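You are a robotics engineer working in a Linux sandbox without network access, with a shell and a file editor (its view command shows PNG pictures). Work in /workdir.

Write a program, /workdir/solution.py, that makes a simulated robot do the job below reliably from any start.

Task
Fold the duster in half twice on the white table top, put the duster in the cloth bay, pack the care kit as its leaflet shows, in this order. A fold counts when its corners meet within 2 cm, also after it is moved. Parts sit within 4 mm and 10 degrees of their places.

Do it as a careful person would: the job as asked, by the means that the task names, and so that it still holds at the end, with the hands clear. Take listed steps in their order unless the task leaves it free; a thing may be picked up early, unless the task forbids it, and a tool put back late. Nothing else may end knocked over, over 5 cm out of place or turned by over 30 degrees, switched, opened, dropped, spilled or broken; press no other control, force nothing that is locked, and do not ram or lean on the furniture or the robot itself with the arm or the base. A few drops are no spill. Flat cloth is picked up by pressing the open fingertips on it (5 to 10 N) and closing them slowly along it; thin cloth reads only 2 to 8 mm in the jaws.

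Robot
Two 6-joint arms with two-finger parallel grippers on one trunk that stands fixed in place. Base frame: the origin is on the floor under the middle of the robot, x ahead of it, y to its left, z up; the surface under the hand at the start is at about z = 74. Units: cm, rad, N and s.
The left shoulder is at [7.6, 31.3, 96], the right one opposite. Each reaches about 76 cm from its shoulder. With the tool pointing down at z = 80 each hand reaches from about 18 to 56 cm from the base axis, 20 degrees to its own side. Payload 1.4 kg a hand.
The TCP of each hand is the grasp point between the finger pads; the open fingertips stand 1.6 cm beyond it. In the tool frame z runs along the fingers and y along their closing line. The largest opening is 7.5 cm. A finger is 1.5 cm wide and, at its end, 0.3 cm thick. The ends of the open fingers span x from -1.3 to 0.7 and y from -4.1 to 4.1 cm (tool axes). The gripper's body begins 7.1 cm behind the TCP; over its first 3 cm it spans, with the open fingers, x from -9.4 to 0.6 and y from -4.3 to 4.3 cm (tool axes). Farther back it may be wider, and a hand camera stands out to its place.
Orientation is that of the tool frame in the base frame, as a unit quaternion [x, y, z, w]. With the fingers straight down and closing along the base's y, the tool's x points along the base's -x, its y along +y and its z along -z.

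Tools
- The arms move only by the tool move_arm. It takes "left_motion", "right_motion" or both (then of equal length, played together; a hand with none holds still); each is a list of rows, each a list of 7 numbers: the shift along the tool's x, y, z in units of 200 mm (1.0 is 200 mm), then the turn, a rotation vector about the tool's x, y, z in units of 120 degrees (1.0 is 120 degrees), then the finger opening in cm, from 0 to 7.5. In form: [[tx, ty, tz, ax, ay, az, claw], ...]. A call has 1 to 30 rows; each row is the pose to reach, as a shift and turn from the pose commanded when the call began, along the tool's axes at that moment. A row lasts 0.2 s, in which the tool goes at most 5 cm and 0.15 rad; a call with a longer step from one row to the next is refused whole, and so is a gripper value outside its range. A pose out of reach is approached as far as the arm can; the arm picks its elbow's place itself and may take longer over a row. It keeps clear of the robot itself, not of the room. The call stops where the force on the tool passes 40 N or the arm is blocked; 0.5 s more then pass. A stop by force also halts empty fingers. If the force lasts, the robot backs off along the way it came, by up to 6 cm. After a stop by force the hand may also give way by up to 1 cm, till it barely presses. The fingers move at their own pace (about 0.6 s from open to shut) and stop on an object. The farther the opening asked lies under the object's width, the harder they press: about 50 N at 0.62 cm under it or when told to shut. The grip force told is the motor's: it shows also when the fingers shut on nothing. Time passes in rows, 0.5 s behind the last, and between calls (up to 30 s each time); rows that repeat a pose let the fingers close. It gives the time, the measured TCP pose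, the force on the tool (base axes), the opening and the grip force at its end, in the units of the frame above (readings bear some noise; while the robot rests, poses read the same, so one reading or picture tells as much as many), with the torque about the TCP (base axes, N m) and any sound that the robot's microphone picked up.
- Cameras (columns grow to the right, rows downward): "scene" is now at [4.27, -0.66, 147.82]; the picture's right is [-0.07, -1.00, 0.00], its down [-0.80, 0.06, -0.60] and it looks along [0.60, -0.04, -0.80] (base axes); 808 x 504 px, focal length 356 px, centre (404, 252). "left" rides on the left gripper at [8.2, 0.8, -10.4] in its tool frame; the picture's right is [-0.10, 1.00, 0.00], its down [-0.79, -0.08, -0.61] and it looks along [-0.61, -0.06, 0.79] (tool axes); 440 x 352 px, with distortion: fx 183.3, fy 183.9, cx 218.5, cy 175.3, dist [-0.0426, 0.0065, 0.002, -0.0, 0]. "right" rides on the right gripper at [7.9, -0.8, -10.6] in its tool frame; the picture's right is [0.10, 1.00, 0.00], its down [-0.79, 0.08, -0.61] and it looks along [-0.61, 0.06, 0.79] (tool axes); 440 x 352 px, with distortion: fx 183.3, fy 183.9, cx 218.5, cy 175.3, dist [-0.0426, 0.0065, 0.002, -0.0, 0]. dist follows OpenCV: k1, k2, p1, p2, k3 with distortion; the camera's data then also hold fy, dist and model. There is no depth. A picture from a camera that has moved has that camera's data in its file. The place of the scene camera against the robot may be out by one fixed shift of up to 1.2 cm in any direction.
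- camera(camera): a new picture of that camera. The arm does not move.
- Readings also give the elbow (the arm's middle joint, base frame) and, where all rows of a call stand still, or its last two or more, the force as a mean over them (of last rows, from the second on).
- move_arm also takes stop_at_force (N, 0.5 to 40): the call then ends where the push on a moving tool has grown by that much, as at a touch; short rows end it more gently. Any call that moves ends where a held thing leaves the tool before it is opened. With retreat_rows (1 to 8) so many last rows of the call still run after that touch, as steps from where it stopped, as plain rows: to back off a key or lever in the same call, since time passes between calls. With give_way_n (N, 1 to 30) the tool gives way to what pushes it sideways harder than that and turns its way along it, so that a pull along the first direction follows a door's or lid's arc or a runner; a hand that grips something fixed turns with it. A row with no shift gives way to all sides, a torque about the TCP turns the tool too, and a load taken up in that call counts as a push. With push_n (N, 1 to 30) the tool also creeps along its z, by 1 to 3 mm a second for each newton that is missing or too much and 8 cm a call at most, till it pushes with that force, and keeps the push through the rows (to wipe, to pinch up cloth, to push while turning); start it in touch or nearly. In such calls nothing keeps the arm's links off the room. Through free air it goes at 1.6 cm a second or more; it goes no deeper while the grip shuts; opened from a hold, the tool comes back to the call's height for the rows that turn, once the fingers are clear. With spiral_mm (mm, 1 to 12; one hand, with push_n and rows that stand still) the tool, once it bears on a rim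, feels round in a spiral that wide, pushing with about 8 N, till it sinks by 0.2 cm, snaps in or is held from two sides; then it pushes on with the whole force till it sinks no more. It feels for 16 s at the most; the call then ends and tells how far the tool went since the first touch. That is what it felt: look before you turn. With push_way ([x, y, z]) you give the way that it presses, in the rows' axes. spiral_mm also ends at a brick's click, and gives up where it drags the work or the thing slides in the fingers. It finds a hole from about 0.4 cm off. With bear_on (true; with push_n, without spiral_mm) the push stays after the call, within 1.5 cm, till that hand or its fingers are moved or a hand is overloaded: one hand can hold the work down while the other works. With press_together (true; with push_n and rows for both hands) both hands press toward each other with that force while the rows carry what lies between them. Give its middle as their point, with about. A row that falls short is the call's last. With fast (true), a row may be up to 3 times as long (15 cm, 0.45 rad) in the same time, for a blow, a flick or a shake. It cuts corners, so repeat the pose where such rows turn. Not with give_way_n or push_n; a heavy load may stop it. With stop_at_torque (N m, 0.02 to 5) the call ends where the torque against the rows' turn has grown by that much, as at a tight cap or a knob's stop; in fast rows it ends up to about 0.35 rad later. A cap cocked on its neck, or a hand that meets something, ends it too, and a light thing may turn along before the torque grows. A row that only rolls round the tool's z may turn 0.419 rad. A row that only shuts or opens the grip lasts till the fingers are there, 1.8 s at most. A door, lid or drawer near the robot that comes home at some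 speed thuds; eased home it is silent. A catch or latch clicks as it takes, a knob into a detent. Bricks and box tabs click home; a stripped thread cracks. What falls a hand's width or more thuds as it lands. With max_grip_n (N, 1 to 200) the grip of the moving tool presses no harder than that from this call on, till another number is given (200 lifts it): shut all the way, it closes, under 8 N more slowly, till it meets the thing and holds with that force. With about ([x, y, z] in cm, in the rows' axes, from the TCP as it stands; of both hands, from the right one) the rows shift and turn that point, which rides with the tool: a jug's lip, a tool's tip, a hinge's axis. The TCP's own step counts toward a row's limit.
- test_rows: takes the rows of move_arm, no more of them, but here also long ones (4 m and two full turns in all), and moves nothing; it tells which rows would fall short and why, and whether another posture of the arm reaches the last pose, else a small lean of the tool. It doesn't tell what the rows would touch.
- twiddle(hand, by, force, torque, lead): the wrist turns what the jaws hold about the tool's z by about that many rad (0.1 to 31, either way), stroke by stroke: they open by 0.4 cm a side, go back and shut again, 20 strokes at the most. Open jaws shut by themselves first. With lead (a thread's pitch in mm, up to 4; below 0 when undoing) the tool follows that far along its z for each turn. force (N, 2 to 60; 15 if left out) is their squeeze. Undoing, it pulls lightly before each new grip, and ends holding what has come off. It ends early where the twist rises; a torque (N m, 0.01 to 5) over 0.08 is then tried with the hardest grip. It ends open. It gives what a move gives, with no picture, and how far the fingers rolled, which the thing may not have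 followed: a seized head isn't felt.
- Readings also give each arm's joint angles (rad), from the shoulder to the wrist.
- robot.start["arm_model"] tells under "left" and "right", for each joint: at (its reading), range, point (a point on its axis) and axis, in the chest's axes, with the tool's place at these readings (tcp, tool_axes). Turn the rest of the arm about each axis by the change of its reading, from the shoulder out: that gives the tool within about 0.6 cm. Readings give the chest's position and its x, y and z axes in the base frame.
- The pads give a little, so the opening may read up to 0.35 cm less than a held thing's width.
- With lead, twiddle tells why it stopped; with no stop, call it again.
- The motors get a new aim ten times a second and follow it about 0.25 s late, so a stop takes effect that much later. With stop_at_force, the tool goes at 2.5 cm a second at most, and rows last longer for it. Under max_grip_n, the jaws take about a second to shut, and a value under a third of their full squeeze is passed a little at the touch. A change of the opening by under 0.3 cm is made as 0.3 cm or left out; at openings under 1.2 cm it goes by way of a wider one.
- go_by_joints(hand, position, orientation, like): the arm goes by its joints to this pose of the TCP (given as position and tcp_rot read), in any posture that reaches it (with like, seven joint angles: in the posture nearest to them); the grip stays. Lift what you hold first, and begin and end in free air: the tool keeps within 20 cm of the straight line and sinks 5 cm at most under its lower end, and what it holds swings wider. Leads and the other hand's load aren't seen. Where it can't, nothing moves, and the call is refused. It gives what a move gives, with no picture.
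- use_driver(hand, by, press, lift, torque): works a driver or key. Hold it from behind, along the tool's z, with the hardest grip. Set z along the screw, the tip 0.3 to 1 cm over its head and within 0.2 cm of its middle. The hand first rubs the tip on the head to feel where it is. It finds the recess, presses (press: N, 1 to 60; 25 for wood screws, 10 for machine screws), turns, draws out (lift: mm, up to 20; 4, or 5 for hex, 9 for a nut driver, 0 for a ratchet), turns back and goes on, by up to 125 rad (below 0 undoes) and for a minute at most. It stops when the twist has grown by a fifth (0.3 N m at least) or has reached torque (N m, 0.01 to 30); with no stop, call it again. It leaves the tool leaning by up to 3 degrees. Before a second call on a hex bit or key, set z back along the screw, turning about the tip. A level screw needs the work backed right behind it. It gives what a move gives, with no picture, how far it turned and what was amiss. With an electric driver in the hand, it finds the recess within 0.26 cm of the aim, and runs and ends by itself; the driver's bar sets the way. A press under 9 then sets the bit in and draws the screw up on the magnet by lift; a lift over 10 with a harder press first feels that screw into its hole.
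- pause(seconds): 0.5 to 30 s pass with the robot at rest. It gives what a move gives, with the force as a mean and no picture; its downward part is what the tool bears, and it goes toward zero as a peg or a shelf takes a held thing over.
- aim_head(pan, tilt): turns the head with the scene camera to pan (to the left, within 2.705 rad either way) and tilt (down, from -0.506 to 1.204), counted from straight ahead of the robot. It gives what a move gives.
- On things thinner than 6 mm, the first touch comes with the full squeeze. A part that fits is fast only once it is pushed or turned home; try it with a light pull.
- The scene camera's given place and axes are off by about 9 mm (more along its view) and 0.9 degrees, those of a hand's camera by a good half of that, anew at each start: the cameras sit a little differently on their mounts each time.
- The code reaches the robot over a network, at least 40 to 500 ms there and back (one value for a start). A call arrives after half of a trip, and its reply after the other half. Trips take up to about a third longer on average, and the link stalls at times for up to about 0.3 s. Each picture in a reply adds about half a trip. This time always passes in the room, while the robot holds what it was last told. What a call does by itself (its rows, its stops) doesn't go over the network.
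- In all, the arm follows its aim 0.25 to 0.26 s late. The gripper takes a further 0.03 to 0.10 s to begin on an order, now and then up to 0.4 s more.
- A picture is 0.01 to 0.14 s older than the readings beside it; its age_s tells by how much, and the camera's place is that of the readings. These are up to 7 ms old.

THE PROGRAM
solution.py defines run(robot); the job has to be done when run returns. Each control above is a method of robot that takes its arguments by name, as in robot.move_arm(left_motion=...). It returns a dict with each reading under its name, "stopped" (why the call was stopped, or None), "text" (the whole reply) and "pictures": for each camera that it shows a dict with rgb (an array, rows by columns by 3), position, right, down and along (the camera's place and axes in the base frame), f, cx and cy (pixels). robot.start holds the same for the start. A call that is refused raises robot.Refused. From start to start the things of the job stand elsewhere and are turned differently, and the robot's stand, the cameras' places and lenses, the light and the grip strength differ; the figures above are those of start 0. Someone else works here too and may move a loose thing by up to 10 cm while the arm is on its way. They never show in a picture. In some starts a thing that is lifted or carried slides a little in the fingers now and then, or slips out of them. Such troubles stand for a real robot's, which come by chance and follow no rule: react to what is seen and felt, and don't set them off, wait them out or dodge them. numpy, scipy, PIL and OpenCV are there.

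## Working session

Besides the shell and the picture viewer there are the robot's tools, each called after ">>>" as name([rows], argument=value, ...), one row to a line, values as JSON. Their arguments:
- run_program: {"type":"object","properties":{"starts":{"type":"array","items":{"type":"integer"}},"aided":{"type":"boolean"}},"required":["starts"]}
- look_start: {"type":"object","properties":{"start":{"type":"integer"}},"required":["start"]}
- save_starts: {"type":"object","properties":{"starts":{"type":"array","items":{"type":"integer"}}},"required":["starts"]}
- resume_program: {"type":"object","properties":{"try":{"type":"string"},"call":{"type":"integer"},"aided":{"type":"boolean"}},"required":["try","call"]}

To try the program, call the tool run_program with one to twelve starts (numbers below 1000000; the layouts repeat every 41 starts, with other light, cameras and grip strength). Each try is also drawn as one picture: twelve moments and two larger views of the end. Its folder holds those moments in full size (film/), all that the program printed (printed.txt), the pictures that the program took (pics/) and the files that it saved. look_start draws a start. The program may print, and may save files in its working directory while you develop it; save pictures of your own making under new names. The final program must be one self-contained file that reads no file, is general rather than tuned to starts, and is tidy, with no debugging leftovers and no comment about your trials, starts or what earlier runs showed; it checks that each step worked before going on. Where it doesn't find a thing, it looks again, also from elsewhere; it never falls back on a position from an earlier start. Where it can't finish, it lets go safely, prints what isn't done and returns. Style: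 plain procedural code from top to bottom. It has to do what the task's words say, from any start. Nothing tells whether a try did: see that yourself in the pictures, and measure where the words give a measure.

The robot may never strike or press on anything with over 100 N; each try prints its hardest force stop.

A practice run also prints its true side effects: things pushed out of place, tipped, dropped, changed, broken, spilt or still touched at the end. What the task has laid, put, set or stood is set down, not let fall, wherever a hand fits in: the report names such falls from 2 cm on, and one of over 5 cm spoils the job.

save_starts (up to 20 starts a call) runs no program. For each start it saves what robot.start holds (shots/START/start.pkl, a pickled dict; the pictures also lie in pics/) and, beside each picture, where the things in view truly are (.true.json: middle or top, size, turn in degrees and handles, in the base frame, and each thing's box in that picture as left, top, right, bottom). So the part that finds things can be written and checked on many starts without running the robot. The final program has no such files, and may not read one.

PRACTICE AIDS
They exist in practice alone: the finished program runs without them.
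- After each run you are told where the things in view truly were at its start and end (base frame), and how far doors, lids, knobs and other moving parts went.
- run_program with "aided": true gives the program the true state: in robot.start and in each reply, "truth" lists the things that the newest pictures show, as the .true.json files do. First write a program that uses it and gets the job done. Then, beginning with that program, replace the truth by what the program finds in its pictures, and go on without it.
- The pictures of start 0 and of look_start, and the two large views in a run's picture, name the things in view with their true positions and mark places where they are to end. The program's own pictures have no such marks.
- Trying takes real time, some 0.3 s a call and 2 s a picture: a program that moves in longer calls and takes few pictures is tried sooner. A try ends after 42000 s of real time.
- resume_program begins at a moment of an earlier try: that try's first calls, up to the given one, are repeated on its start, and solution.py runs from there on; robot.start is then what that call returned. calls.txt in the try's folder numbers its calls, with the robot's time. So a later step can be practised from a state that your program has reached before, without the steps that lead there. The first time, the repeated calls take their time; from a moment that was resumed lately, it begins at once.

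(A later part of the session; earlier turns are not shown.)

```bash
cd /workdir; sed -n 420,760p dev/e_cloth.py; cat dev/j9.py dev/l0.py
```

```text
def turn_out(near, far, holds, mirrored):
    """The near hand takes a corner, the other one the edge beside it. They hang the duster and lay it out sideways,
    so that the corner's other edge comes to face the robot."""
    take_up(holds)
    side, span = SIDE[near], np.clip(norm(between_hands()), 17.0, 19.0)
    across, out = heading(-0.44 * side), heading(1.13 * side)
    inner = np.array([max(30.0, S["zone"][0] + 3), max(-10.0, S["table"][1] - 7) if near == "left" else 10.0])
    start, way = (inner - out * 2, out) if mirrored else (inner + out * (HANGS + 3), -out)

    def ways(stations):
        return {near: [holding(near, spot, height, tool(angle_of(across), 0.3)) for spot, height in stations],
                far: [holding(far, spot + span * across, max(height, 3.5), tool(bearing(far, spot + span * across)))
                      for spot, height in stations]}

    carry_cloth({hand: [raised(S["aim"][hand], 8.0)] for hand in SIDE})
    carry_cloth(ways([(start + 8 * way + [2, 0], HANGS + 6), (start, HANGS + 6)]))
    stations = ((0, HANGS + 1.5), (2, HANGS - 1), (HANGS + 1, 3.5), (HANGS + 4, 0.8))
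    carry_cloth(ways([(start + way * gone, height) for gone, height in stations]))
    let_go(*SIDE, wide=5.0)
    S["trailing"] = start


def corner_holds(outline):
    """Ways to take a square corner and a straight edge beside it: (merit, which way round, the corner, spots on the edge)."""
    found = []
    for corner in corners_of(outline):
        for way in (1, -1):
            leg, rough = leg_of(outline, corner, way, 0, 26), line_of(leg_of(outline, corner, way, 1, 21))[2]
            spots = [leg[k] + 3.0 * way * left_of(unit(leg[k + 8] - leg[k - 8])) for k in (81, 89, 73, 95)]
            if corner["flaw"] < 1 and rough < 0.55 and openness(outline) > 0.4:
                merit = 39 - 8 * corner["flaw"] - 0.3 * norm(corner["tip"] - S["trailing"]) - 10 * rough
                found.append((merit, way, corner, spots))
    return found


def end_holds(outline):
    """Ways to take two points that stick out, the farther apart, the squarer and the nearer the better."""
    corners, middle, found = corners_of(outline), outline.mean(0), []
    for pair in ((a, b) for a in corners for b in corners):
        between = pair[0]["tip"] - pair[1]["tip"]
        if norm(between) > 17 and unit(between)[1] > 0.5:
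            merit = min(norm(between), 28) - sum(4 * min(end["flaw"], 1.5) + 0.3 * (end["tip"] - middle)[0] for end in pair)
            found.append((merit, None, *pair))
    return found


def spread_more(outline, chance, top_only):
    """Takes the duster at two places and lays it out between them; chance varies the choice. Tells whether two
    places were in reach."""
    options = sorted(corner_holds(outline) + end_holds(outline), key=lambda option: chance * S["dice"].normal() - option[0])
    for merit, way, first, second in options:
        if way:
            near, far = sorted(SIDE, key=lambda hand: SIDE[hand] * (second[0] - first["tip"])[1])
            at_corner = corner_hold(near, first, way, 0.3, top_only)
            for spot in second if at_corner else ():
                holds = {near: at_corner, far: hold_at(far, spot, bearing(far, spot) + np.array([0, 0.5, -0.5, 1, -1]), 0.0)}
                if fit_together(holds):
                    top("turn", pts=[hold["spot"] for hold in holds.values()], outline=outline); print("TURN %.1f" % merit, near, way, top_only)  # DEV
                    turn_out(near, far, holds, way != SIDE[near])
                    return True
            print("   no room for", near, first["tip"], bool(at_corner))  # DEV
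        else:
            holds = {}
            for hand, end, other in (("left", first, second), ("right", second, first)):
                along = other["tip"] - end["tip"]
                inward = unit(end["inward"] + 0.3 * unit(along))
                yaws = [angle_of(inward + weight * unit(along)) for weight in (0.5, 2, 9)]
                holds[hand] = hold_at(hand, end["tip"] + 2.7 * inward, yaws, max(FACING_PITCH, 1.28 - 0.045 * norm(along)))
            if fit_together(holds):
                top("ends", pts=[hold["spot"] for hold in holds.values()], outline=outline); print("ENDS %.1f" % merit)  # DEV
                take_up(holds)
                lay_out(max(norm(between_hands()) - 1, 15.0), None)
                return True
    return False


def trail_once(outline, chance):
    """One hand takes the duster by an end, or anywhere along its border, and draws it across the zone."""
    middle, places = outline.mean(0), []
    for end in sorted(corners_of(outline), key=lambda end: chance * S["dice"].normal() - norm(end["tip"] - middle)
                      + 0.2 * norm(end["tip"] - S["trailing"]) + 2 * min(end["flaw"], 1.5)):
        places.append((end["tip"], unit(end["inward"] + unit(middle - end["tip"]))))
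    for k in S["dice"].permutation(len(outline))[:30]:
        inward = left_of(unit(outline[k] - outline[k - 8]))
        places.append((outline[k - 4] + 2 * inward, inward))
    for edge, inward in places:
        for hand in sorted(SIDE, key=lambda hand: norm(edge - BASE[hand][:2]) + 15 * SIDE[hand] * inward[1]):
            hold = hold_at(hand, edge + 2.7 * inward, angle_of(inward) + np.array([0, 0.5, -0.5, math.pi, 1, -1]), 0.1)
            if hold:
                top("trail", pts=[hold["spot"]], outline=outline); print("TRAIL")  # DEV
                take_up({hand: hold})
                carry_cloth({hand: trailing_way(hand)}, 3.5)
                S["trailing"] = S["zone"] + [7, -16 * SIDE[hand]]
                return let_go(hand)
    raise Failed("the duster lies out of reach")


# ---------------------------------------------------------------- folding

def flat_corners(outline, edge):
    """The near corners, by hand and with their side edges' directions, if the duster lies flat up to its far end."""
    along = (edge["right"]["index"] - edge["left"]["index"]) % len(outline) * SPACING
    near, across, rough = line_of(leg_of(outline, edge["left"], 1, 2.5, along - 2.5))
    corners = {}
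    for hand, side in SIDE.items():
        point, ahead, side_rough = line_of(leg_of(outline, edge[hand], -side, 2.75, 19))
        print("   side %.2f %.2f %.2f %.2f" % (rough, side_rough, ahead @ across, openness(outline)))  # DEV
        if max(rough, side_rough) > 0.25 or abs(ahead @ across) > 0.09 or openness(outline) < 0.78:
            return None
        tip = near + across * np.linalg.solve(np.column_stack([across, -ahead]), point - near)[0]
        corners[hand] = {"tip": tip, "inward": unit(ahead + side * across), "legs": 9.0, "ahead": ahead}
    return corners


def middle_hold(hand, corner):
    """The plan for pinching up the middle line at the side edge that begins at this corner. Both hands face left,
    so that they can turn to the right."""
    left = left_of(corner["ahead"])
    spot = corner["tip"] + corner["ahead"] * CLOTH / 2 - SIDE[hand] * left * FROM_EDGE
    return hold_at(hand, spot, [angle_of(left) - 0.1 * (hand == "left")], 0.2 * (hand == "left"), corner)


def slip_off(way, *hands):
    """Lets go of what was laid down going this way: the upper fingers open, then the lower ones slide out."""
    start, frames = {hand: S["aim"][hand] for hand in hands}, []
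    steps = [(opening, 0, 0) for opening in (0.7, 1.4, 2.0, 2.0)] + [(2.0, ahead, 0) for ahead in np.arange(0.7, 5.0, 0.7)]
    for opening, ahead, up in steps + [(2.0, 5.3, 1.0), (2.0, 5.3, 3.5)]:
        frames.append({})
        for hand, (p, R) in start.items():
            tip = placed(TIP, (p, R)) + R[:, 1] * np.sign(R[:2, 1] @ -way) * opening / 2 + at(way * ahead, up)
            frames[-1][hand] = (*holding(hand, tip[:2], tip[2] - TABLE_Z, R), opening)
    play(rows_through(frames))


def first_fold(corners):
    """Lifts the flat duster along its middle line, draws it taut and turns it in the air. Then lays it down to the
    right, as a strip that points ahead. Tells whether the hands could reach it."""
    holds = {hand: middle_hold(hand, corners[hand]) for hand in SIDE}
    if not fit_together(holds):
        return False
    holds = take_up(holds, GATHER, exact=True)
    middle, across = (holds["left"]["spot"] + holds["right"]["spot"]) / 2, holds["left"]["spot"] - holds["right"]["spot"]
    span, way = norm(across), heading(STRIP_HEADING - math.pi / 2)
    turn = STRIP_HEADING - angle_of(across)
    graze = S["graze"]  # DEV
    hang = np.array([S["zone"][0] + CLOTH / 2 + 4, max(-4.0, S["table"][1] + 1)]) - way * (HALF_HANGS + graze)

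    def ways(stations):
        return {hand: [holding(hand, spot + side * span / 2 * heading(angle_of(across) + share * turn), height,
                               rot(at(left_of(way) * trail, 0)) @ tool(angle_of(across) + share * turn, holds[hand]["pitch"]))
                       for spot, height, share, trail in stations] for hand, side in SIDE.items()}

    carry_cloth(ways([(middle, 5, 0, 0), (middle, HALF_HANGS + 2.5, 0, 0)]), 2.0)
    for _ in range(6):
        print("   span %.2f %.2f" % (span, norm(tip_of("left") - tip_of("right"))))  # DEV
        if span - norm(tip_of("left") - tip_of("right")) > 0.7:
            break
        span += 0.7
        carry_cloth(ways([(middle, HALF_HANGS + 2.5, 0, 0)]))
    carry_cloth(ways([(middle + share * (hang - middle), HALF_HANGS + 2.5, share, 0) for share in np.linspace(0.1, 1, 10)]
                     + [(hang, HALF_HANGS + 1.5, 1, 0)] * 4), 2.0)
    for hand in SIDE: watch(hand, "hang")  # DEV
    # The lower edges first only graze the table, so that they trail and do not tuck under.
    stations = ((graze, HALF_HANGS - 1.3, 0), (graze + HALF_HANGS - 3.5, 2.2, 0.6), (graze + HALF_HANGS, 1.2, 0.6))
    carry_cloth(ways([(hang + way * gone, height, 1, trail) for gone, height, trail in stations]), 1.5)
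    for hand in SIDE: watch(hand, "down")  # DEV
    slip_off(way, *SIDE)
    return True


def facing(end, ahead, span, stations):
    """The ways of both hands, facing each other across a strip that runs ahead to end, through stations: how far
    short of that end, how high, and how much the fingers trail."""
    along = left_of(ahead)
    return {hand: [holding(hand, end + side * span / 2 * along - short * ahead, height,
                           rot(at(along * trail, 0)) @ tool(angle_of(-side * along), CLOSE_PITCH), ahead)
                   for short, height, trail in stations] for hand, side in SIDE.items()}


def end_corners(end, outward, width):
    """By hand, the corners of a strip's end as they should be."""
    along = left_of(outward) * np.sign(outward[0])
    return {hand: {"tip": end + side * width / 2 * along, "inward": unit(-outward - side * along)} for hand, side in SIDE.items()}


def smooth(end, ahead, span):
    """Strokes along just over the folded duster towards its open end; that drives a wave out of the top layer."""
    travel(facing(end, ahead, span, [(4, 5, TRAIL), (10.5, 4.5, TRAIL)]))
    set_grip(SIDE, [0.0] * 2)
    for hand in SIDE: watch(hand, "before")  # DEV
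    sag = {hand: 0.0 for hand in SIDE}
    for short, height in ((10.5, 1.6), (9.5, 1.0), (7, STROKE), (4, STROKE), (1, STROKE), (-1.5, STROKE), (-2.5, 5)):
        ways = facing(end, ahead, span, [(short, 0, TRAIL)])
        for hand, (pose,) in ways.items():
            sag[hand] = max(sag[hand] - 0.1, (S["aim"][hand][0] - S["pose"][hand][0])[2])
            lowest = min(placed(finger_points(0, side), pose)[:, 2].min() for side in (1, -1))
            ways[hand] = [raised(pose, TABLE_Z + height + sag[hand] - lowest)]
        travel(ways, 1.0)
        print("   stroke", short, [min(placed(finger_points(0, s), S["pose"][h])[:, 2].min() for s in (1, -1)).round(2) for h in SIDE])  # DEV
    for hand in SIDE: watch(hand, "after")  # DEV


def second_fold(outline):
    """Folds the strip into a square: scoops up its near end, draws the strip into reach, and lays that end on the far
    one by the hands' cameras."""
    middle, along, width, length = rectangle_of(outline)
    corners = end_corners(middle + left_of(along) * length / 2, left_of(along), width)
    depth = S["depth"]  # DEV
    holds = {hand: corner_hold(hand, corner, SIDE[hand], CLOSE_PITCH, depth=depth) for hand, corner in corners.items()}
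    if not all(holds.values()):
        raise LostHold
    take_up(holds, depth + OUTSIDE, CLOTH_Z + 0.2, exact=True)
    for hand in SIDE: watch(hand, "got")  # DEV
    span, ahead, here = width - 2 * FROM_CORNER - 0.2, heading(0), (tip_of("left") + tip_of("right"))[:2] / 2
    end = np.array([max(43.0, S["table"][0] - 18), S["zone"][1]])
    carry_cloth(facing(here, -left_of(along), span, [(0, 4, 0), (-3, 13, 0)]), 2.0)
    carry_cloth(facing(end, ahead, span, [(7, 21, 0), (11, 20, 0), (15, 17.3, 0), (18.3, 14.5, 0), (16, 11, 0),
                                          (13, 9.2, 0), (9.5, 6.3, 0.3 * TRAIL)]), 1.5)
    far = {hand: corner_in(look(hand), corner, 4.0, CLOTH_Z + 0.2) for hand, corner in end_corners(end, ahead, width).items()}
    print("far", far, layers(ahead))  # DEV
    if not all(far.values()):
        raise LostHold
    ahead = -left_of(unit(far["left"]["tip"] - far["right"]["tip"]))
    end = far["left"]["tip"] - left_of(ahead) * (width / 2 + 0.4)
    carry_cloth(facing(end, ahead, span, [(HELD + 3.5, 3.6, TRAIL), (HELD + 0.8, 1.8, TRAIL)] + [(HELD, 1.3, TRAIL)] * 2), 1.2)
    for hand in SIDE: watch(hand, "down"); print(S["pose"][hand][1][:, 2], "tip-far", ((tip_of(hand)[:2] - far[hand]["tip"]) @ np.array([ahead, left_of(ahead)]).T))  # DEV
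    slip_off(ahead, *SIDE)
    watch("left", "released"); print("RELEASED", layers(ahead))  # DEV
    smooth(end, ahead, span + 0.8)
    print("SMOOTHED", layers(ahead))  # DEV
    S["open corner"] = angle_of(ahead) + math.pi / 4


# ---------------------------------------------------------------- putting the duster in the bay

def diagonal_of(outline):
    """The middle of the folded duster, and the way from there to its open corner."""
    middle, along, width, length = rectangle_of(outline)
    S["open corner"] += wrap(angle_of(along) + math.pi / 4 - S["open corner"], math.pi / 2)
    out = heading(S["open corner"])
    return middle, out * (width + length) / math.sqrt(8)


def stow(outline):
    """Scoops up the corner where both creases meet, which holds all layers alike, and tows the duster into the bay."""
    middle, diagonal = diagonal_of(outline)
    inward, depth = unit(diagonal), 5.0
    hold = hold_at("right", middle - diagonal + inward * (depth - OUTSIDE) / 2,
                   angle_of(inward) - math.pi / 2 + np.array([0, 0.2, -0.2, 0.4]), 0.1,
                   {"tip": middle - diagonal, "inward": inward}, inward)
    if hold is None:
        raise LostHold
    pose = take_up({"right": hold}, depth + OUTSIDE, CLOTH_Z + 0.35, 8, True)["right"]["pose"]
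    watch("right", "got"); print("GOT", layers(heading(S["open corner"] - math.pi / 4)))  # DEV
    here, bay = tip_of("right")[:2], placed(np.array([BAY_X, 0, 0]), S["caddy"])[:2]
    way = heading(angle_of(S["caddy"][1][:, 0]) - 0.87)
    swing = wrap(angle_of(way) - angle_of(-diagonal))
    approach = np.maximum(bay - 25 * way, [28, -math.inf])
    stations = [(here - 2 * unit(diagonal), 3, 0), (0.6 * here + 0.4 * approach, 3, 0.6), (approach, 3.5, 1)]
    stations += [(bay + way * gone, height, 1) for gone, height in ((-19, 6), (-14, 7), (-9, 6.5), (-1.5, 5.2))]
    carry_cloth({"right": [holding("right", spot, height, rot([0, 0, swing * share]) @ pose[1])
                           for spot, height, share in stations]}, 1.5)
    watch("right", "wall"); print("WALL", layers(heading(angle_of(-way) - math.pi / 4)))  # DEV
    carry_cloth({"right": [holding("right", bay + way * gone, height, rot([0, 0, swing]) @ pose[1])
                           for gone, height in ((2, 3.2), (5.5, 1.6))]}, 1.2)
    p, R = S["aim"]["right"]
    leading = R[:, 1] * np.sign(R[:2, 1] @ way)
    play([{"right": (p + leading * opening / 2, R, opening)} for opening in (0.6, 1.2, 1.8, 2.4, 3.0, 3.0)])
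    travel({"right": [(S["aim"]["right"][0] - R[:, 2] * 5, R), raised(S["aim"]["right"], 8.0)]}, 2.0)
    S["open corner"] = angle_of(-way)


def corner_view(hand, outline):
    """A close picture of the folded duster's open corner, from outside and above."""
    middle, diagonal = diagonal_of(outline)
    spot = middle + diagonal - 2.5 * unit(diagonal)
    S["grip"][hand] = OPEN
    yaw = bearing(hand, spot) + np.clip(wrap(angle_of(-diagonal) - bearing(hand, spot)), -1.85, 1.85)
    go_over(hand, holding(hand, spot, 3.0 + 4 * level_at(spot), tool(yaw, 0.0)))
    return look(hand)


def is_strip(outline):
    _, along, width, length = rectangle_of(outline)
    print("is_strip", width, length, area_of(outline) / (width * length))  # DEV
    return 13.9 < width < 15.7 and 28 < length < 30.6 and area_of(outline) > 0.9 * width * length and along[1] > 0.75


def is_square(outline):
    _, _, width, length = rectangle_of(outline)
    print("is_square", width, length, area_of(outline) / (width * length))  # DEV
    return 13.5 < min(width, length) and max(width, length) < 16.3 and area_of(outline) > 0.88 * width * length


def is_in_bay(outline):
    return np.abs(in_caddy_frame(outline) - [BAY_X, 0]).max() < BAY_HALF + 0.6


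# ---------------------------------------------------------------- the cloth's place

def choose_zone():
    """The middle of the near end of the patch of table on which the duster is spread."""
    x, y = S["table"]
    S["zone"] = np.array([max(25.0, x - 33), max(y + 1.5, -3.0)])


def in_zone(spots, extra=0.0):
    x, y = (spots - S["zone"]).T
    return (x < 40 + extra) & (y < 25 + extra)


def note_duster(outline):
    (x, y), sizes, angle = cv2.minAreaRect(np.float32(outline))
    S["duster"] = ((np.array([x, y, TABLE_Z]), rot([0, 0, math.radians(angle)])), np.append(sizes, 4.4) / 2, False)


def clear_zone():
    """Stands the parts that are in the duster's way farther to the left."""
    for _ in range(16):
        check_parts()
        extra = {name: 5.0 if name == "bottle" else PARTS[name]["size"][0] / 2 - 1 for name in S["parts"]}
        names = [name for name, pose in S["parts"].items() if in_zone(pose[0][:2], extra[name])]
        names.sort(key=lambda name: (name != "bottle", norm(S["parts"][name][0][:2] - BASE["left"][:2])))
        if not any(shift_part("left", name, S["zone"] + [8, 40], lambda spots: ~in_zone(spots, extra[name] + 1.5))
                   for name in names):
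            print("zone left with", names)  # DEV
            break
        park("left")

def cycles(folds, limit, most=9, upto=3):
    t0, steps, done, trailed = S['last']['time'], 0, 0, False
    S.setdefault('trailing', S['zone'])
    S.setdefault('variant', int(abs(S['table'][0]) * 100))
    while S['last']['time'] < t0 + limit and done < most:
        try:
            withdraw()
            outline = see_cloth('loop')
            pickle.dump((outline, tr(), gauge()), open('o%03d.pkl' % _N[0], 'wb'))
            note_duster(outline)
            if folds == 3:
                print('INBAY', is_in_bay(outline), is_square(outline))
                sample_view(corner_view('right', outline), 'bay', heading(S['open corner'] - math.pi / 4)); park('right')
                folds, done = 0, done + 1
                S['trailing'] = sum(diagonal_of(outline))
            elif folds == 2 and is_square(outline):
                mark('packet%d' % _N[0])
                sample_view(corner_view('left', outline), 'packet', heading(S['open corner'] - math.pi / 4)); park('left')
                stow(outline); folds = 3
            elif folds == 1 and is_strip(outline):
                set_layers(outline); print('STRIP', layers(-left_of(rectangle_of(outline)[1]))); mark('strip%d' % _N[0])
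                S['variant'] += 1; S['depth'] = (4.0, 4.7, 5.3)[S['variant'] % 3]; print('DEPTH', S['depth'])
                second_fold(outline); folds = 2
            else:
                if folds:
                    print('REJECTED', folds, dists())
                    middle, along, width, length = rectangle_of(outline)
                    S['trailing'] = middle + along * width / 2 + left_of(along) * length / 2 * (1 if folds == 1 else -1)
                folds, chance = 0, 0.5 * steps
                top_only = openness(outline) < 0.62
                edge = near_edge(outline)
                corners = edge and flat_corners(outline, edge)
                print('FLAT' if corners else 'EDGE' if edge else 'no edge', steps)
                if corners: mark('flat%d' % _N[0])
                S['graze'] = 10.0
                steps += 1
                if corners and first_fold(corners):
                    folds, steps = 1, 0
                elif edge and lay_flat(edge, top_only):
                    trailed = False
                elif (trailed or openness(outline) > 0.4) and spread_more(outline, chance, top_only):
                    trailed = False
                else:
                    trail_once(outline, chance); trailed = True
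        except LostHold:
            import traceback
            print('LOST', gap('left'), gap('right'), [f.name for f in traceback.extract_tb(__import__('sys').exc_info()[2])][1:]); lay_aside(); steps += 1

def run(robot):
    begin(robot)
    survey_things(calibrate())
    choose_zone(); park('left', 'right'); print('zone', S['zone'], S['table'])
    S['dice'] = np.random.default_rng(0)
    try:
        note_duster(see_cloth('start'))
        bring_pockets_in_reach(); park('left', 'right')
        clear_zone()
        cycles(0, 1100, 3)
    except Failed as e:
        print('FAILED', e)
```

```bash
cd /workdir; cat dev/dbg2.py dev/dbg3.py; cat dev/h0.py
```

```text
import pickle, builtins
_LOGF=open('log.txt','w')
def print(*a):
    builtins.print('%6.1f'%S.get('last',{}).get('time',0),*a,file=_LOGF); _LOGF.flush()
np.set_printoptions(suppress=True,precision=2,linewidth=200)
d=math.radians
_N=[0]
TN={'pot':'touch up pot','tin':'green beeswax tin','bottle':'worktop oil bottle','cork':'cork block',**{c:c+' filler stick' for c in ("black", "brown", "yellow", "white")}}
def tr():
    t=S.get('truth',{}).get('duster')
    return t and (t['own_corners'],t['lies_open'],t['top_z'])
def keep(cam,tag,pts=(),shapes=(),k=1):
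    _N[0]+=1
    im=cv2.resize(cam['rgb'][:,:,::-1],None,fx=k,fy=k,interpolation=cv2.INTER_CUBIC).copy()
    for p in pts:
        u=(project(cam,p)+.5)*k-.5; cv2.drawMarker(im,(int(round(u[0])),int(round(u[1]))),(255,0,0),cv2.MARKER_CROSS,9,1)
    for sh,pose in shapes:
        _,px,_,ok=edges_seen(sh,cam,pose[0][None],pose[1])
        for u in (px[ok]+.5)*k-.5: cv2.circle(im,(int(round(u[0])),int(round(u[1]))),0,(255,255,0),-1)
    cv2.imwrite(f's{_N[0]:03d}_{tag}.png',im if cam['name']=='scene' else im[::-1,::-1])
def snap(name='scene',tag=''):
    c=picture(name); keep(c,name+tag); print('snap',_N[0],name,tag,tr()); return c
def st(h,tag=''):
    l=S['last']; print(tag,h,'p',S['pose'][h][0],'aim',S['aim'][h][0],'F',l[h+'_ft_force'],'T',l[h+'_wrist_torque'],'gap',l[h+'_finger_gap'],l[h+'_gripper_force'],l['stopped'])
def top(tag='',cam=None,pts=(),k=7,c=None):
    cam=cam or picture('scene'); _N[0]+=1
    c=c if c is not None else S['zone']['middle']
    x1,y1=c[0]+25,c[1]+25
    X,Y=np.meshgrid(x1-np.arange(50*k)/k,y1-np.arange(50*k)/k,indexing='ij')
    im=sample(cam['rgb'],project(cam,np.stack([X,Y,0*X+74.2],-1)))[:,:,::-1].copy()
    t=S['truth'].get('duster')
    if t:
        for i,q in enumerate(t['own_corners']): cv2.putText(im,str(i),(int((y1-q[1])*k)-4,int((x1-q[0])*k)+4),0,0.5,(255,0,0),1)
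    for q in pts: cv2.drawMarker(im,(int((y1-q[1])*k),int((x1-q[0])*k)),(0,160,0),cv2.MARKER_CROSS,9,1)
    cv2.imwrite(f's{_N[0]:03d}_{tag}.png',im)
    print('top',_N[0],tag,tr())
    return cam
def dist():
    if not tr(): return
    C=np.array(tr()[0]); print('   dist',[round(norm(C[i]-C[j]),1) for i,j in((0,1),(1,2),(2,3),(3,0),(0,2),(1,3))])
def dump(tag):
    pickle.dump({k:v for k,v in S.items() if k not in('robot','last')},open(f'state_{tag}.pkl','wb'))

def top(tag='',cam=None,outline=None,k=6,c=None,pts=()):
    cam=cam or picture('scene'); _N[0]+=1
    c=c if c is not None else S['zone']+[14,0]
    x1,y1=c[0]+24,c[1]+25
    X,Y=np.meshgrid(x1-np.arange(48*k)/k,y1-np.arange(50*k)/k,indexing='ij')
    im=sample(cam['rgb'],project(cam,np.stack([X,Y,0*X+74.2],-1)))[:,:,::-1].copy()
    px=lambda q:(int((y1-q[1])*k),int((x1-q[0])*k))
    t=S['truth'].get('duster'); off=gauge()
    if t:
        for i,q in enumerate(t['own_corners']):
            u=px(np.array(q[:2])+off); cv2.putText(im,str(i),(u[0]-4,u[1]+4),0,0.45,(255,0,0),1)
    if outline is not None:
        for q in corners_of(outline):
            if q['flaw']<1.5: cv2.line(im,px(q['tip']-q['inward']*2.5),px(q['tip']-q['inward']*1),(0,160,0) if q['flaw']<1 else (0,0,255),2)
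    for q in pts: cv2.drawMarker(im,px(q),(0,160,0),cv2.MARKER_CROSS,9,1)
    cv2.imwrite(f's{_N[0]:03d}_T{tag}.png',im)
    print('top',_N[0],tag,tr(),'area',outline is not None and round(area_of(outline)), dists())
    return cam
def gauge():
    t=S['truth'].get('care kit caddy')
    if t and 'gauge' not in S: S['gauge']=S['caddy'][0][:2]-t['centre'][:2]
    return S.get('gauge',np.zeros(2))
def dists():
    if not tr(): return
    C=np.array(tr()[0]); return [round(norm(C[i]-C[j]),1) for i,j in((0,1),(1,2),(2,3),(3,0),(0,2),(1,3))]
def near_corner(p):
    if not tr(): return
    E=np.array(tr()[0])[:,:2]+gauge()-p; i=int(np.linalg.norm(E,axis=1).argmin()); return i,E[i].round(1)
def resume(robot,run,tag):
    begin(robot); keepers={k:S[k] for k in('robot','last')}
    S.update(pickle.load(open(f'/workdir/runs/{run}/state_{tag}.pkl','rb'))); S.update(keepers); note(robot.start)
def mark(tag):
    note(S['robot'].pause(seconds=0.5)); dump(tag); print('MARK',tag)
def watch(hand, tag):
    keep(look(hand), hand + '_' + tag.replace(' ', '')); print(tag, tr(), dists(), gap(hand), 'tip', tip_of(hand))
def pairs(ahead):
    if not tr(): return
    C=np.array(tr()[0]); A=np.array([[*ahead,0],[*left_of(ahead),0],[0,0,1]]); m=C.mean(0); m[2]=74
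    return 'in frame', ((C-m)@A.T).round(1).tolist()
def variant():
    import os
    for k in range(1000):
        try: os.mkdir(f'/tmp/variant/{k}'); return k
        except FileExistsError: pass
def set_layers(outline):
    if not tr(): return
    C=np.array(tr()[0]); o=np.argsort(C[:,0]); far,near=list(o[2:]),list(o[:2])
    mate={f:next((n for n in near if (n-f)%2),near[0]) for f in far}
    far.sort(key=lambda f:C[f,2]+C[mate[f],2])
    S['layers']=[far[0],far[1],mate[far[1]],mate[far[0]]]
def layers(ahead):
    if not tr() or 'layers' not in S: return
    S['truth']={t['name']:t for t in S['last'].get('truth',[])} if S['last'].get('truth') and 0 else S['truth']
    C=np.array(tr()[0])[S['layers']]; A=np.array([[*ahead,0],[*left_of(ahead),0],[0,0,1]])
    return ' '.join('(%.1f %.1f %.1f)'%tuple(v) for v in ((C-at(C[0],74))@A.T)[1:])+' max %.1f'%max(dists())
def sample_view(view,tag,ahead):
    _N[0]+=1
    pickle.dump(dict(view={k:view[k] for k in('pose','f','c','dist','rgb','name','gap','tool')},truth=tr(),gauge=gauge(),
        S={k:v for k,v in S.items() if k in('fix','own gripper','caddy','table','parts','layers','open corner','zone','far')}),open(f'v{_N[0]:03d}_{tag}.pkl','wb'))
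    keep(view,tag); print(tag.upper(),layers(ahead))

def press_rows(frames, force):
    down = np.mean([R.T @ -UP for _, R, _ in frames[0].values()], 0)
    return play(frames, push_n=force, push_way=[float(v) for v in unit(down)])


def turn_duster(outline):
    middle, along, length, width = rectangle_of(outline)
    goal = S["zone"] + [length / 2, 0]
    frames = []
    for share in np.linspace(0, 1, 20):
        angle = angle_of(along) + share * (-0.08 - angle_of(along))
        centre = middle + share * (goal - middle)
        frames.append({hand: (*leaning(hand, centre + side * 9 * heading(angle), 0.5,
                                       rot([-0.3 * side * share, 0, 0]) @ tool(angle + (0.47 if side < 0 else -1.38))), 0)
                       for hand, side in SIDE.items()})
    for hand in SIDE:
        S["grip"][hand] = 0
        go_over(hand, raised(frames[0][hand][:2], 4))
    for hand in SIDE: keep(look(hand), hand + '_before')
    play(rows_through([{hand: (p + UP * up, R, 0) for hand, (p, R, _) in frames[0].items()} for up in (1.5, 0.3, 0.3)], 2.0))
    print(press_rows(frames[:1] * 5 + frames + frames[-1:] * 2, 4))
    for hand in SIDE: st(hand, 'turned'); print(tip_of(hand), placed(TIP, frames[-1][hand][:2])); watch(hand, 'turned')
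    travel({hand: [raised(S["aim"][hand], 4), (S["aim"][hand][0] + [0, 10 * side, 12], S["aim"][hand][1])] for hand, side in SIDE.items()}); resync(*SIDE)
    park(*SIDE)


def grip_rows(poses, inward, openings, start, sag=0.0):
    """Rows in which the fingers move while the inner one keeps its place."""
    return [{hand: (p + at(inward * (start - opening) / 2 - sag * heading(bearing(hand, p)) * np.clip((k - 1) / 4, 0, 1), -0.04 * (k + 1)), R, float(opening))
             for hand, (p, R) in poses.items()} for k, opening in enumerate(openings)]


def scoop_end(outline, inset=2.4, depth=3.6, outside=1.4, pitch=0.62, still=1.0):
    middle, along, width, length = rectangle_of(outline)
    ahead = -left_of(along); opening = depth + outside
    poses, spots = {}, {}
    for hand, side in SIDE.items():
        corner = middle + along * side * width / 2 - ahead * length / 2
        spots[hand] = corner - along * side * inset + ahead * (depth - outside) / 2
        R = tool(angle_of(-along * side), pitch)
        poses[hand] = (at(spots[hand], TABLE_Z) - R @ TIP + UP * 0.7 * math.sin(pitch), R)
        S["grip"][hand] = opening
        print(hand, corner, near_corner(corner), go_over(hand, raised(poses[hand], 4.0)))
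    for hand in SIDE:
        view = look(hand); seen = cloth_outline(view, spots[hand], 9, CLOTH_Z + 0.15)
        shift = shift_seen(outline, seen, spots[hand]); print('shift', shift)
        keep(view, hand + "_aim", [at(q + shift, CLOTH_Z) for q in outline[::6] if norm(q - spots[hand]) < 5.5])
        poses[hand] = (poses[hand][0] + at(shift, 0), poses[hand][1])
    play(rows_through([{hand: (*raised(poses[hand], up), opening) for hand in SIDE} for up in (2.5, 1.2, 0.6)], 3.0))
    print('down', [tip_of(h) - placed(TIP, poses[h]) for h in SIDE])
    here = {hand: S["aim"][hand] for hand in SIDE}
    print(press_rows(grip_rows(here, ahead * still, [opening] * 5 + list(np.arange(opening - 0.4, 0.5, -0.4)) + [0] * 2, opening, 0.7), 6))
    for hand in SIDE: st(hand, 'shut'); print(tip_of(hand) - placed(TIP, poses[hand])); watch(hand, 'shut')
    travel({hand: [raised(S["aim"][hand], 4.0)] * 2 for hand in SIDE}, 2.0); resync(*SIDE)
    for hand in SIDE: watch(hand, 'up')
    return ahead


def fold_away(outline, inset=2.4, depth=3.6, pitch=0.62):
    middle, along, width, length = rectangle_of(outline)
    ahead = -left_of(along)
    corners = {hand: middle + along * side * (width / 2 - 0.3) + ahead * (length / 2 - 0.3) for hand, side in SIDE.items()}
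    shifts = {hand: np.zeros(2) for hand in SIDE}
    for stations in ([(22, 5), (18, 9), (12, 11), (8, 8.5)], [(5, 5.8), (2.5, 3.6)], [(0.8, 2.4), (0, 1.8)]):
        carry_cloth({hand: [holding(hand, corners[hand] + shifts[hand] - along * side * inset - ahead * (depth + rest), height,
                                    angle_of(-along * side), pitch, ahead) for rest, height in stations] for hand, side in SIDE.items()}, 2.0)
        for hand in SIDE:
            view = look(hand); seen = cloth_outline(view, corners[hand], 9, CLOTH_Z + 0.1)
            if seen is not None and stations[-1][0]:
                shifts[hand] = shift_seen(outline, seen, corners[hand] + ahead * 2.5)
            print("over", hand, corners[hand], shifts[hand], near_corner(corners[hand] + shifts[hand]), "tip", tip_of(hand), tr())
            keep(view, hand + "_over", [at(corners[hand] + shifts[hand], CLOTH_Z)])
    return ahead


def spread_release(inward, opening=4.5, force=3):
    here = {hand: raised(S["aim"][hand], -0.7) for hand in SIDE}
    print(press_rows(grip_rows(here, inward, [0] * 4 + list(np.arange(0.6, opening, 0.5)) + [opening] * 2, 0), force))
    for hand in SIDE: st(hand, 'open'); watch(hand, 'open')
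    travel({hand: [raised(S["aim"][hand], 6.0)] for hand in SIDE}, 2.0); resync(*SIDE)
    for hand in SIDE: watch(hand, 'free')


def leaning(hand, spot, height, R):
    tip, axis = at(spot, TABLE_Z + height), at(left_of(heading(bearing(hand, spot))), 0)
    for lean in np.arange(0, 1.2, 0.04):
        leant = rot(-lean * axis) @ R
        if margin(hand, tip - leant @ TIP, leant) > 0.1:
            break
    return tip - leant @ TIP, leant


def sweep_release(out, low=1.2, opening=2.4, reach=5.5):
    """Opens with the inner finger still, then sweeps it outwards over the hem."""
    start = {hand: (S["aim"][hand][0] + UP * (TABLE_Z + low - tip_of(hand)[2]), S["aim"][hand][1]) for hand in SIDE}
    steps = [(0, 0, 0), (0, 0, 0), (0.3, 0, 0.7), (0.6, 0, 1.3), (0.9, 0, 1.9), (opening / 2, 0, opening), (opening / 2, 0, opening)]
    steps += [(opening / 2 + x, 0, opening) for x in np.arange(0.6, reach, 0.6)]
    play([{hand: (p + at(out * x, up), R, w) for hand, (p, R) in start.items()} for x, up, w in steps])
    for hand in SIDE: st(hand, 'open'); watch(hand, 'open')
    travel({hand: [raised(S["aim"][hand], 6.0)] for hand in SIDE}, 2.0); resync(*SIDE)
    for hand in SIDE: watch(hand, 'free')


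def to_bay(outline, depth=4.8, outside=1.2, lateral=0.0, t=0.2, still=1.0, force=8, high=9.0):
    hand = "right"
    middle, along, width, length = rectangle_of(outline)
    ahead = -left_of(along); opening = depth + outside
    spot = middle - along * (width / 2 - 0.3 - (depth - outside) / 2) + ahead * lateral
    pose = pinching(hand, spot, [angle_of(ahead)], 0.1)
    pitch = math.asin(pose[1][:2, 2] @ ahead)
    S["grip"][hand] = opening
    go_over(hand, raised(pose, 5.0))
    view = look(hand); seen = cloth_outline(view, spot, 9, CLOTH_Z + 0.4)
    shift = shift_seen(outline, seen, spot); print('shift', shift)
    keep(view, hand + "_aim", [at(q + shift, CLOTH_Z + 0.4) for q in outline[::6] if norm(q - spot) < 5.5])
    R = pose[1] @ rot([-t / opening, 0, 0])
    pose = (placed(TIP, pose) + at(along * (shift @ along), 0) - R @ TIP, R)
    play(rows_through([{hand: (*raised(pose, up), opening)} for up in (3.0, 1.6, 1.0)], 3.0))
    print(press_rows(grip_rows({hand: S["aim"][hand]}, along * still, [opening] * 5 + list(np.arange(opening - 0.4, 0.5, -0.4)) + [0] * 2, opening, 0.7), force))
    st(hand, 'shut'); watch(hand, 'shut')
    here = tip_of(hand)[:2]
    travel({hand: [raised(S["aim"][hand], 4.0)] * 2}, 2.0); resync(hand); watch(hand, 'up')
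    centre, ahead = placed(np.array([BAY_X - 0.7, 0, 0]), S["caddy"])[:2], S["caddy"][1][:2, 0]
    along, yaw = left_of(ahead), angle_of(ahead)
    way = lambda stations: {hand: [holding(hand, centre + along * y + ahead * lateral, h, yaw, pitch, ahead) for y, h in stations]}
    carry_cloth(way([(min((here - centre) @ along - 3, 22), 4), (16, high - 1), (12, high)]), 1.5); watch(hand, 'before')
    carry_cloth(way([(7, high - 1), (3, 5.2)]), 1.2); watch(hand, 'wall')
    carry_cloth(way([(0, 3.2), (-4, 2.0)]), 1.2); watch(hand, 'in')
    p, R = S["aim"][hand]
    play([{hand: (p - at(along * w / 2, 0), R, w)} for w in (0.6, 1.2, 1.8, 2.4, 3.0, 3.6, 3.6)])
    travel({hand: [raised(S["aim"][hand], 7.0)]}, 2.0); watch(hand, 'free')
    print('BAY', pairs(ahead))
```

```bash
cd /workdir; python3 dev/s2.py 'runs/077*' 2>&1 | cut -c1-900; cat dev/s2.py; cat dev/sel.py
```

```text
"""s2.py run_glob: compact story of each start"""
import sys,glob,re
for d in sorted(glob.glob('/workdir/runs/'+sys.argv[1])):
    L=open(d+'/log.txt').read().split('\n'); out=d.split('start')[-1]+':'
    for l in L:
        m=re.search(r'top (\d+) loop .*?\]\], ([\d.]+), ([\d.]+)\) area (\d+) \[(.*)\]',l)
        if m: out+=' %s=%d'%(m[1],float(m[2])*100); D=sorted(map(float,m[5].split(',')))
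        m=re.search(r' (TURN|ENDS|TRAIL|EDGE|FLAT|LOST|REJECTED|FAILED)',l)
        if m: out+={'TURN':' U','ENDS':' N','TRAIL':' T','EDGE':' E','FLAT':' F','LOST':' lost','REJECTED':' rej(%.1f %.1f %.1f)'%(D[0],D[1],D[-1]),'FAILED':' FAILED'}[m[1]]
        if ' STRIP' in l: out+=' STRIP(%.1f %.1f)'%(D[0],D[1])
        if ' PACKET' in l: out+=' PACKET(%.1f)'%D[-1]
        if ' BAY' in l: out+=' BAY(%.1f)'%D[-1]
        if 'PLAY' in l and not out.endswith('!'): out+=' '+('slip' if 'left the tool' in l else 'arm' if 'other arm' in l else 'body' if 'body' in l else '?')+'!'
    print(out)
"""sel.py regex size run_dir...: montage of the debug pictures whose names match; one row per run."""
import sys,glob,cv2,numpy as np,os,re
rx,H=re.compile(sys.argv[1]),int(sys.argv[2]); rows=[]
for a in sys.argv[3:]:
    d,*r=a.split(':'); lo,hi=map(int,r) if r else (0,999)
    for dd in sorted(glob.glob('/workdir/runs/'+d)):
        cur=[]
        for f in sorted(glob.glob(dd+'/s[0-9]*.png')):
            b=os.path.basename(f)
            if not (lo<=int(b[1:4])<=hi and rx.search(b)): continue
            im=cv2.imread(f)
            if im.shape[:2]==(352,440) and not os.environ.get('FULL'): im=im[70:330,80:360]
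            im=cv2.resize(im,(im.shape[1]*H//im.shape[0],H),interpolation=cv2.INTER_AREA)
            cv2.putText(im,('' if cur else dd.split('start')[-1]+': ')+b[1:-4].lstrip('0'),(2,12),0,0.42,(0,0,255),1)
            if cur and sum(c.shape[1] for c in cur)+im.shape[1]>int(os.environ.get('W',2000)): rows.append(np.hstack(cur)); cur=[]
            cur.append(im)
        if cur: rows.append(np.hstack(cur))
W=max(r.shape[1] for r in rows)
cv2.imwrite('/tmp/m.png',np.vstack([np.pad(r,((0,0),(0,W-r.shape[1]),(0,0))) for r in rows]))
```

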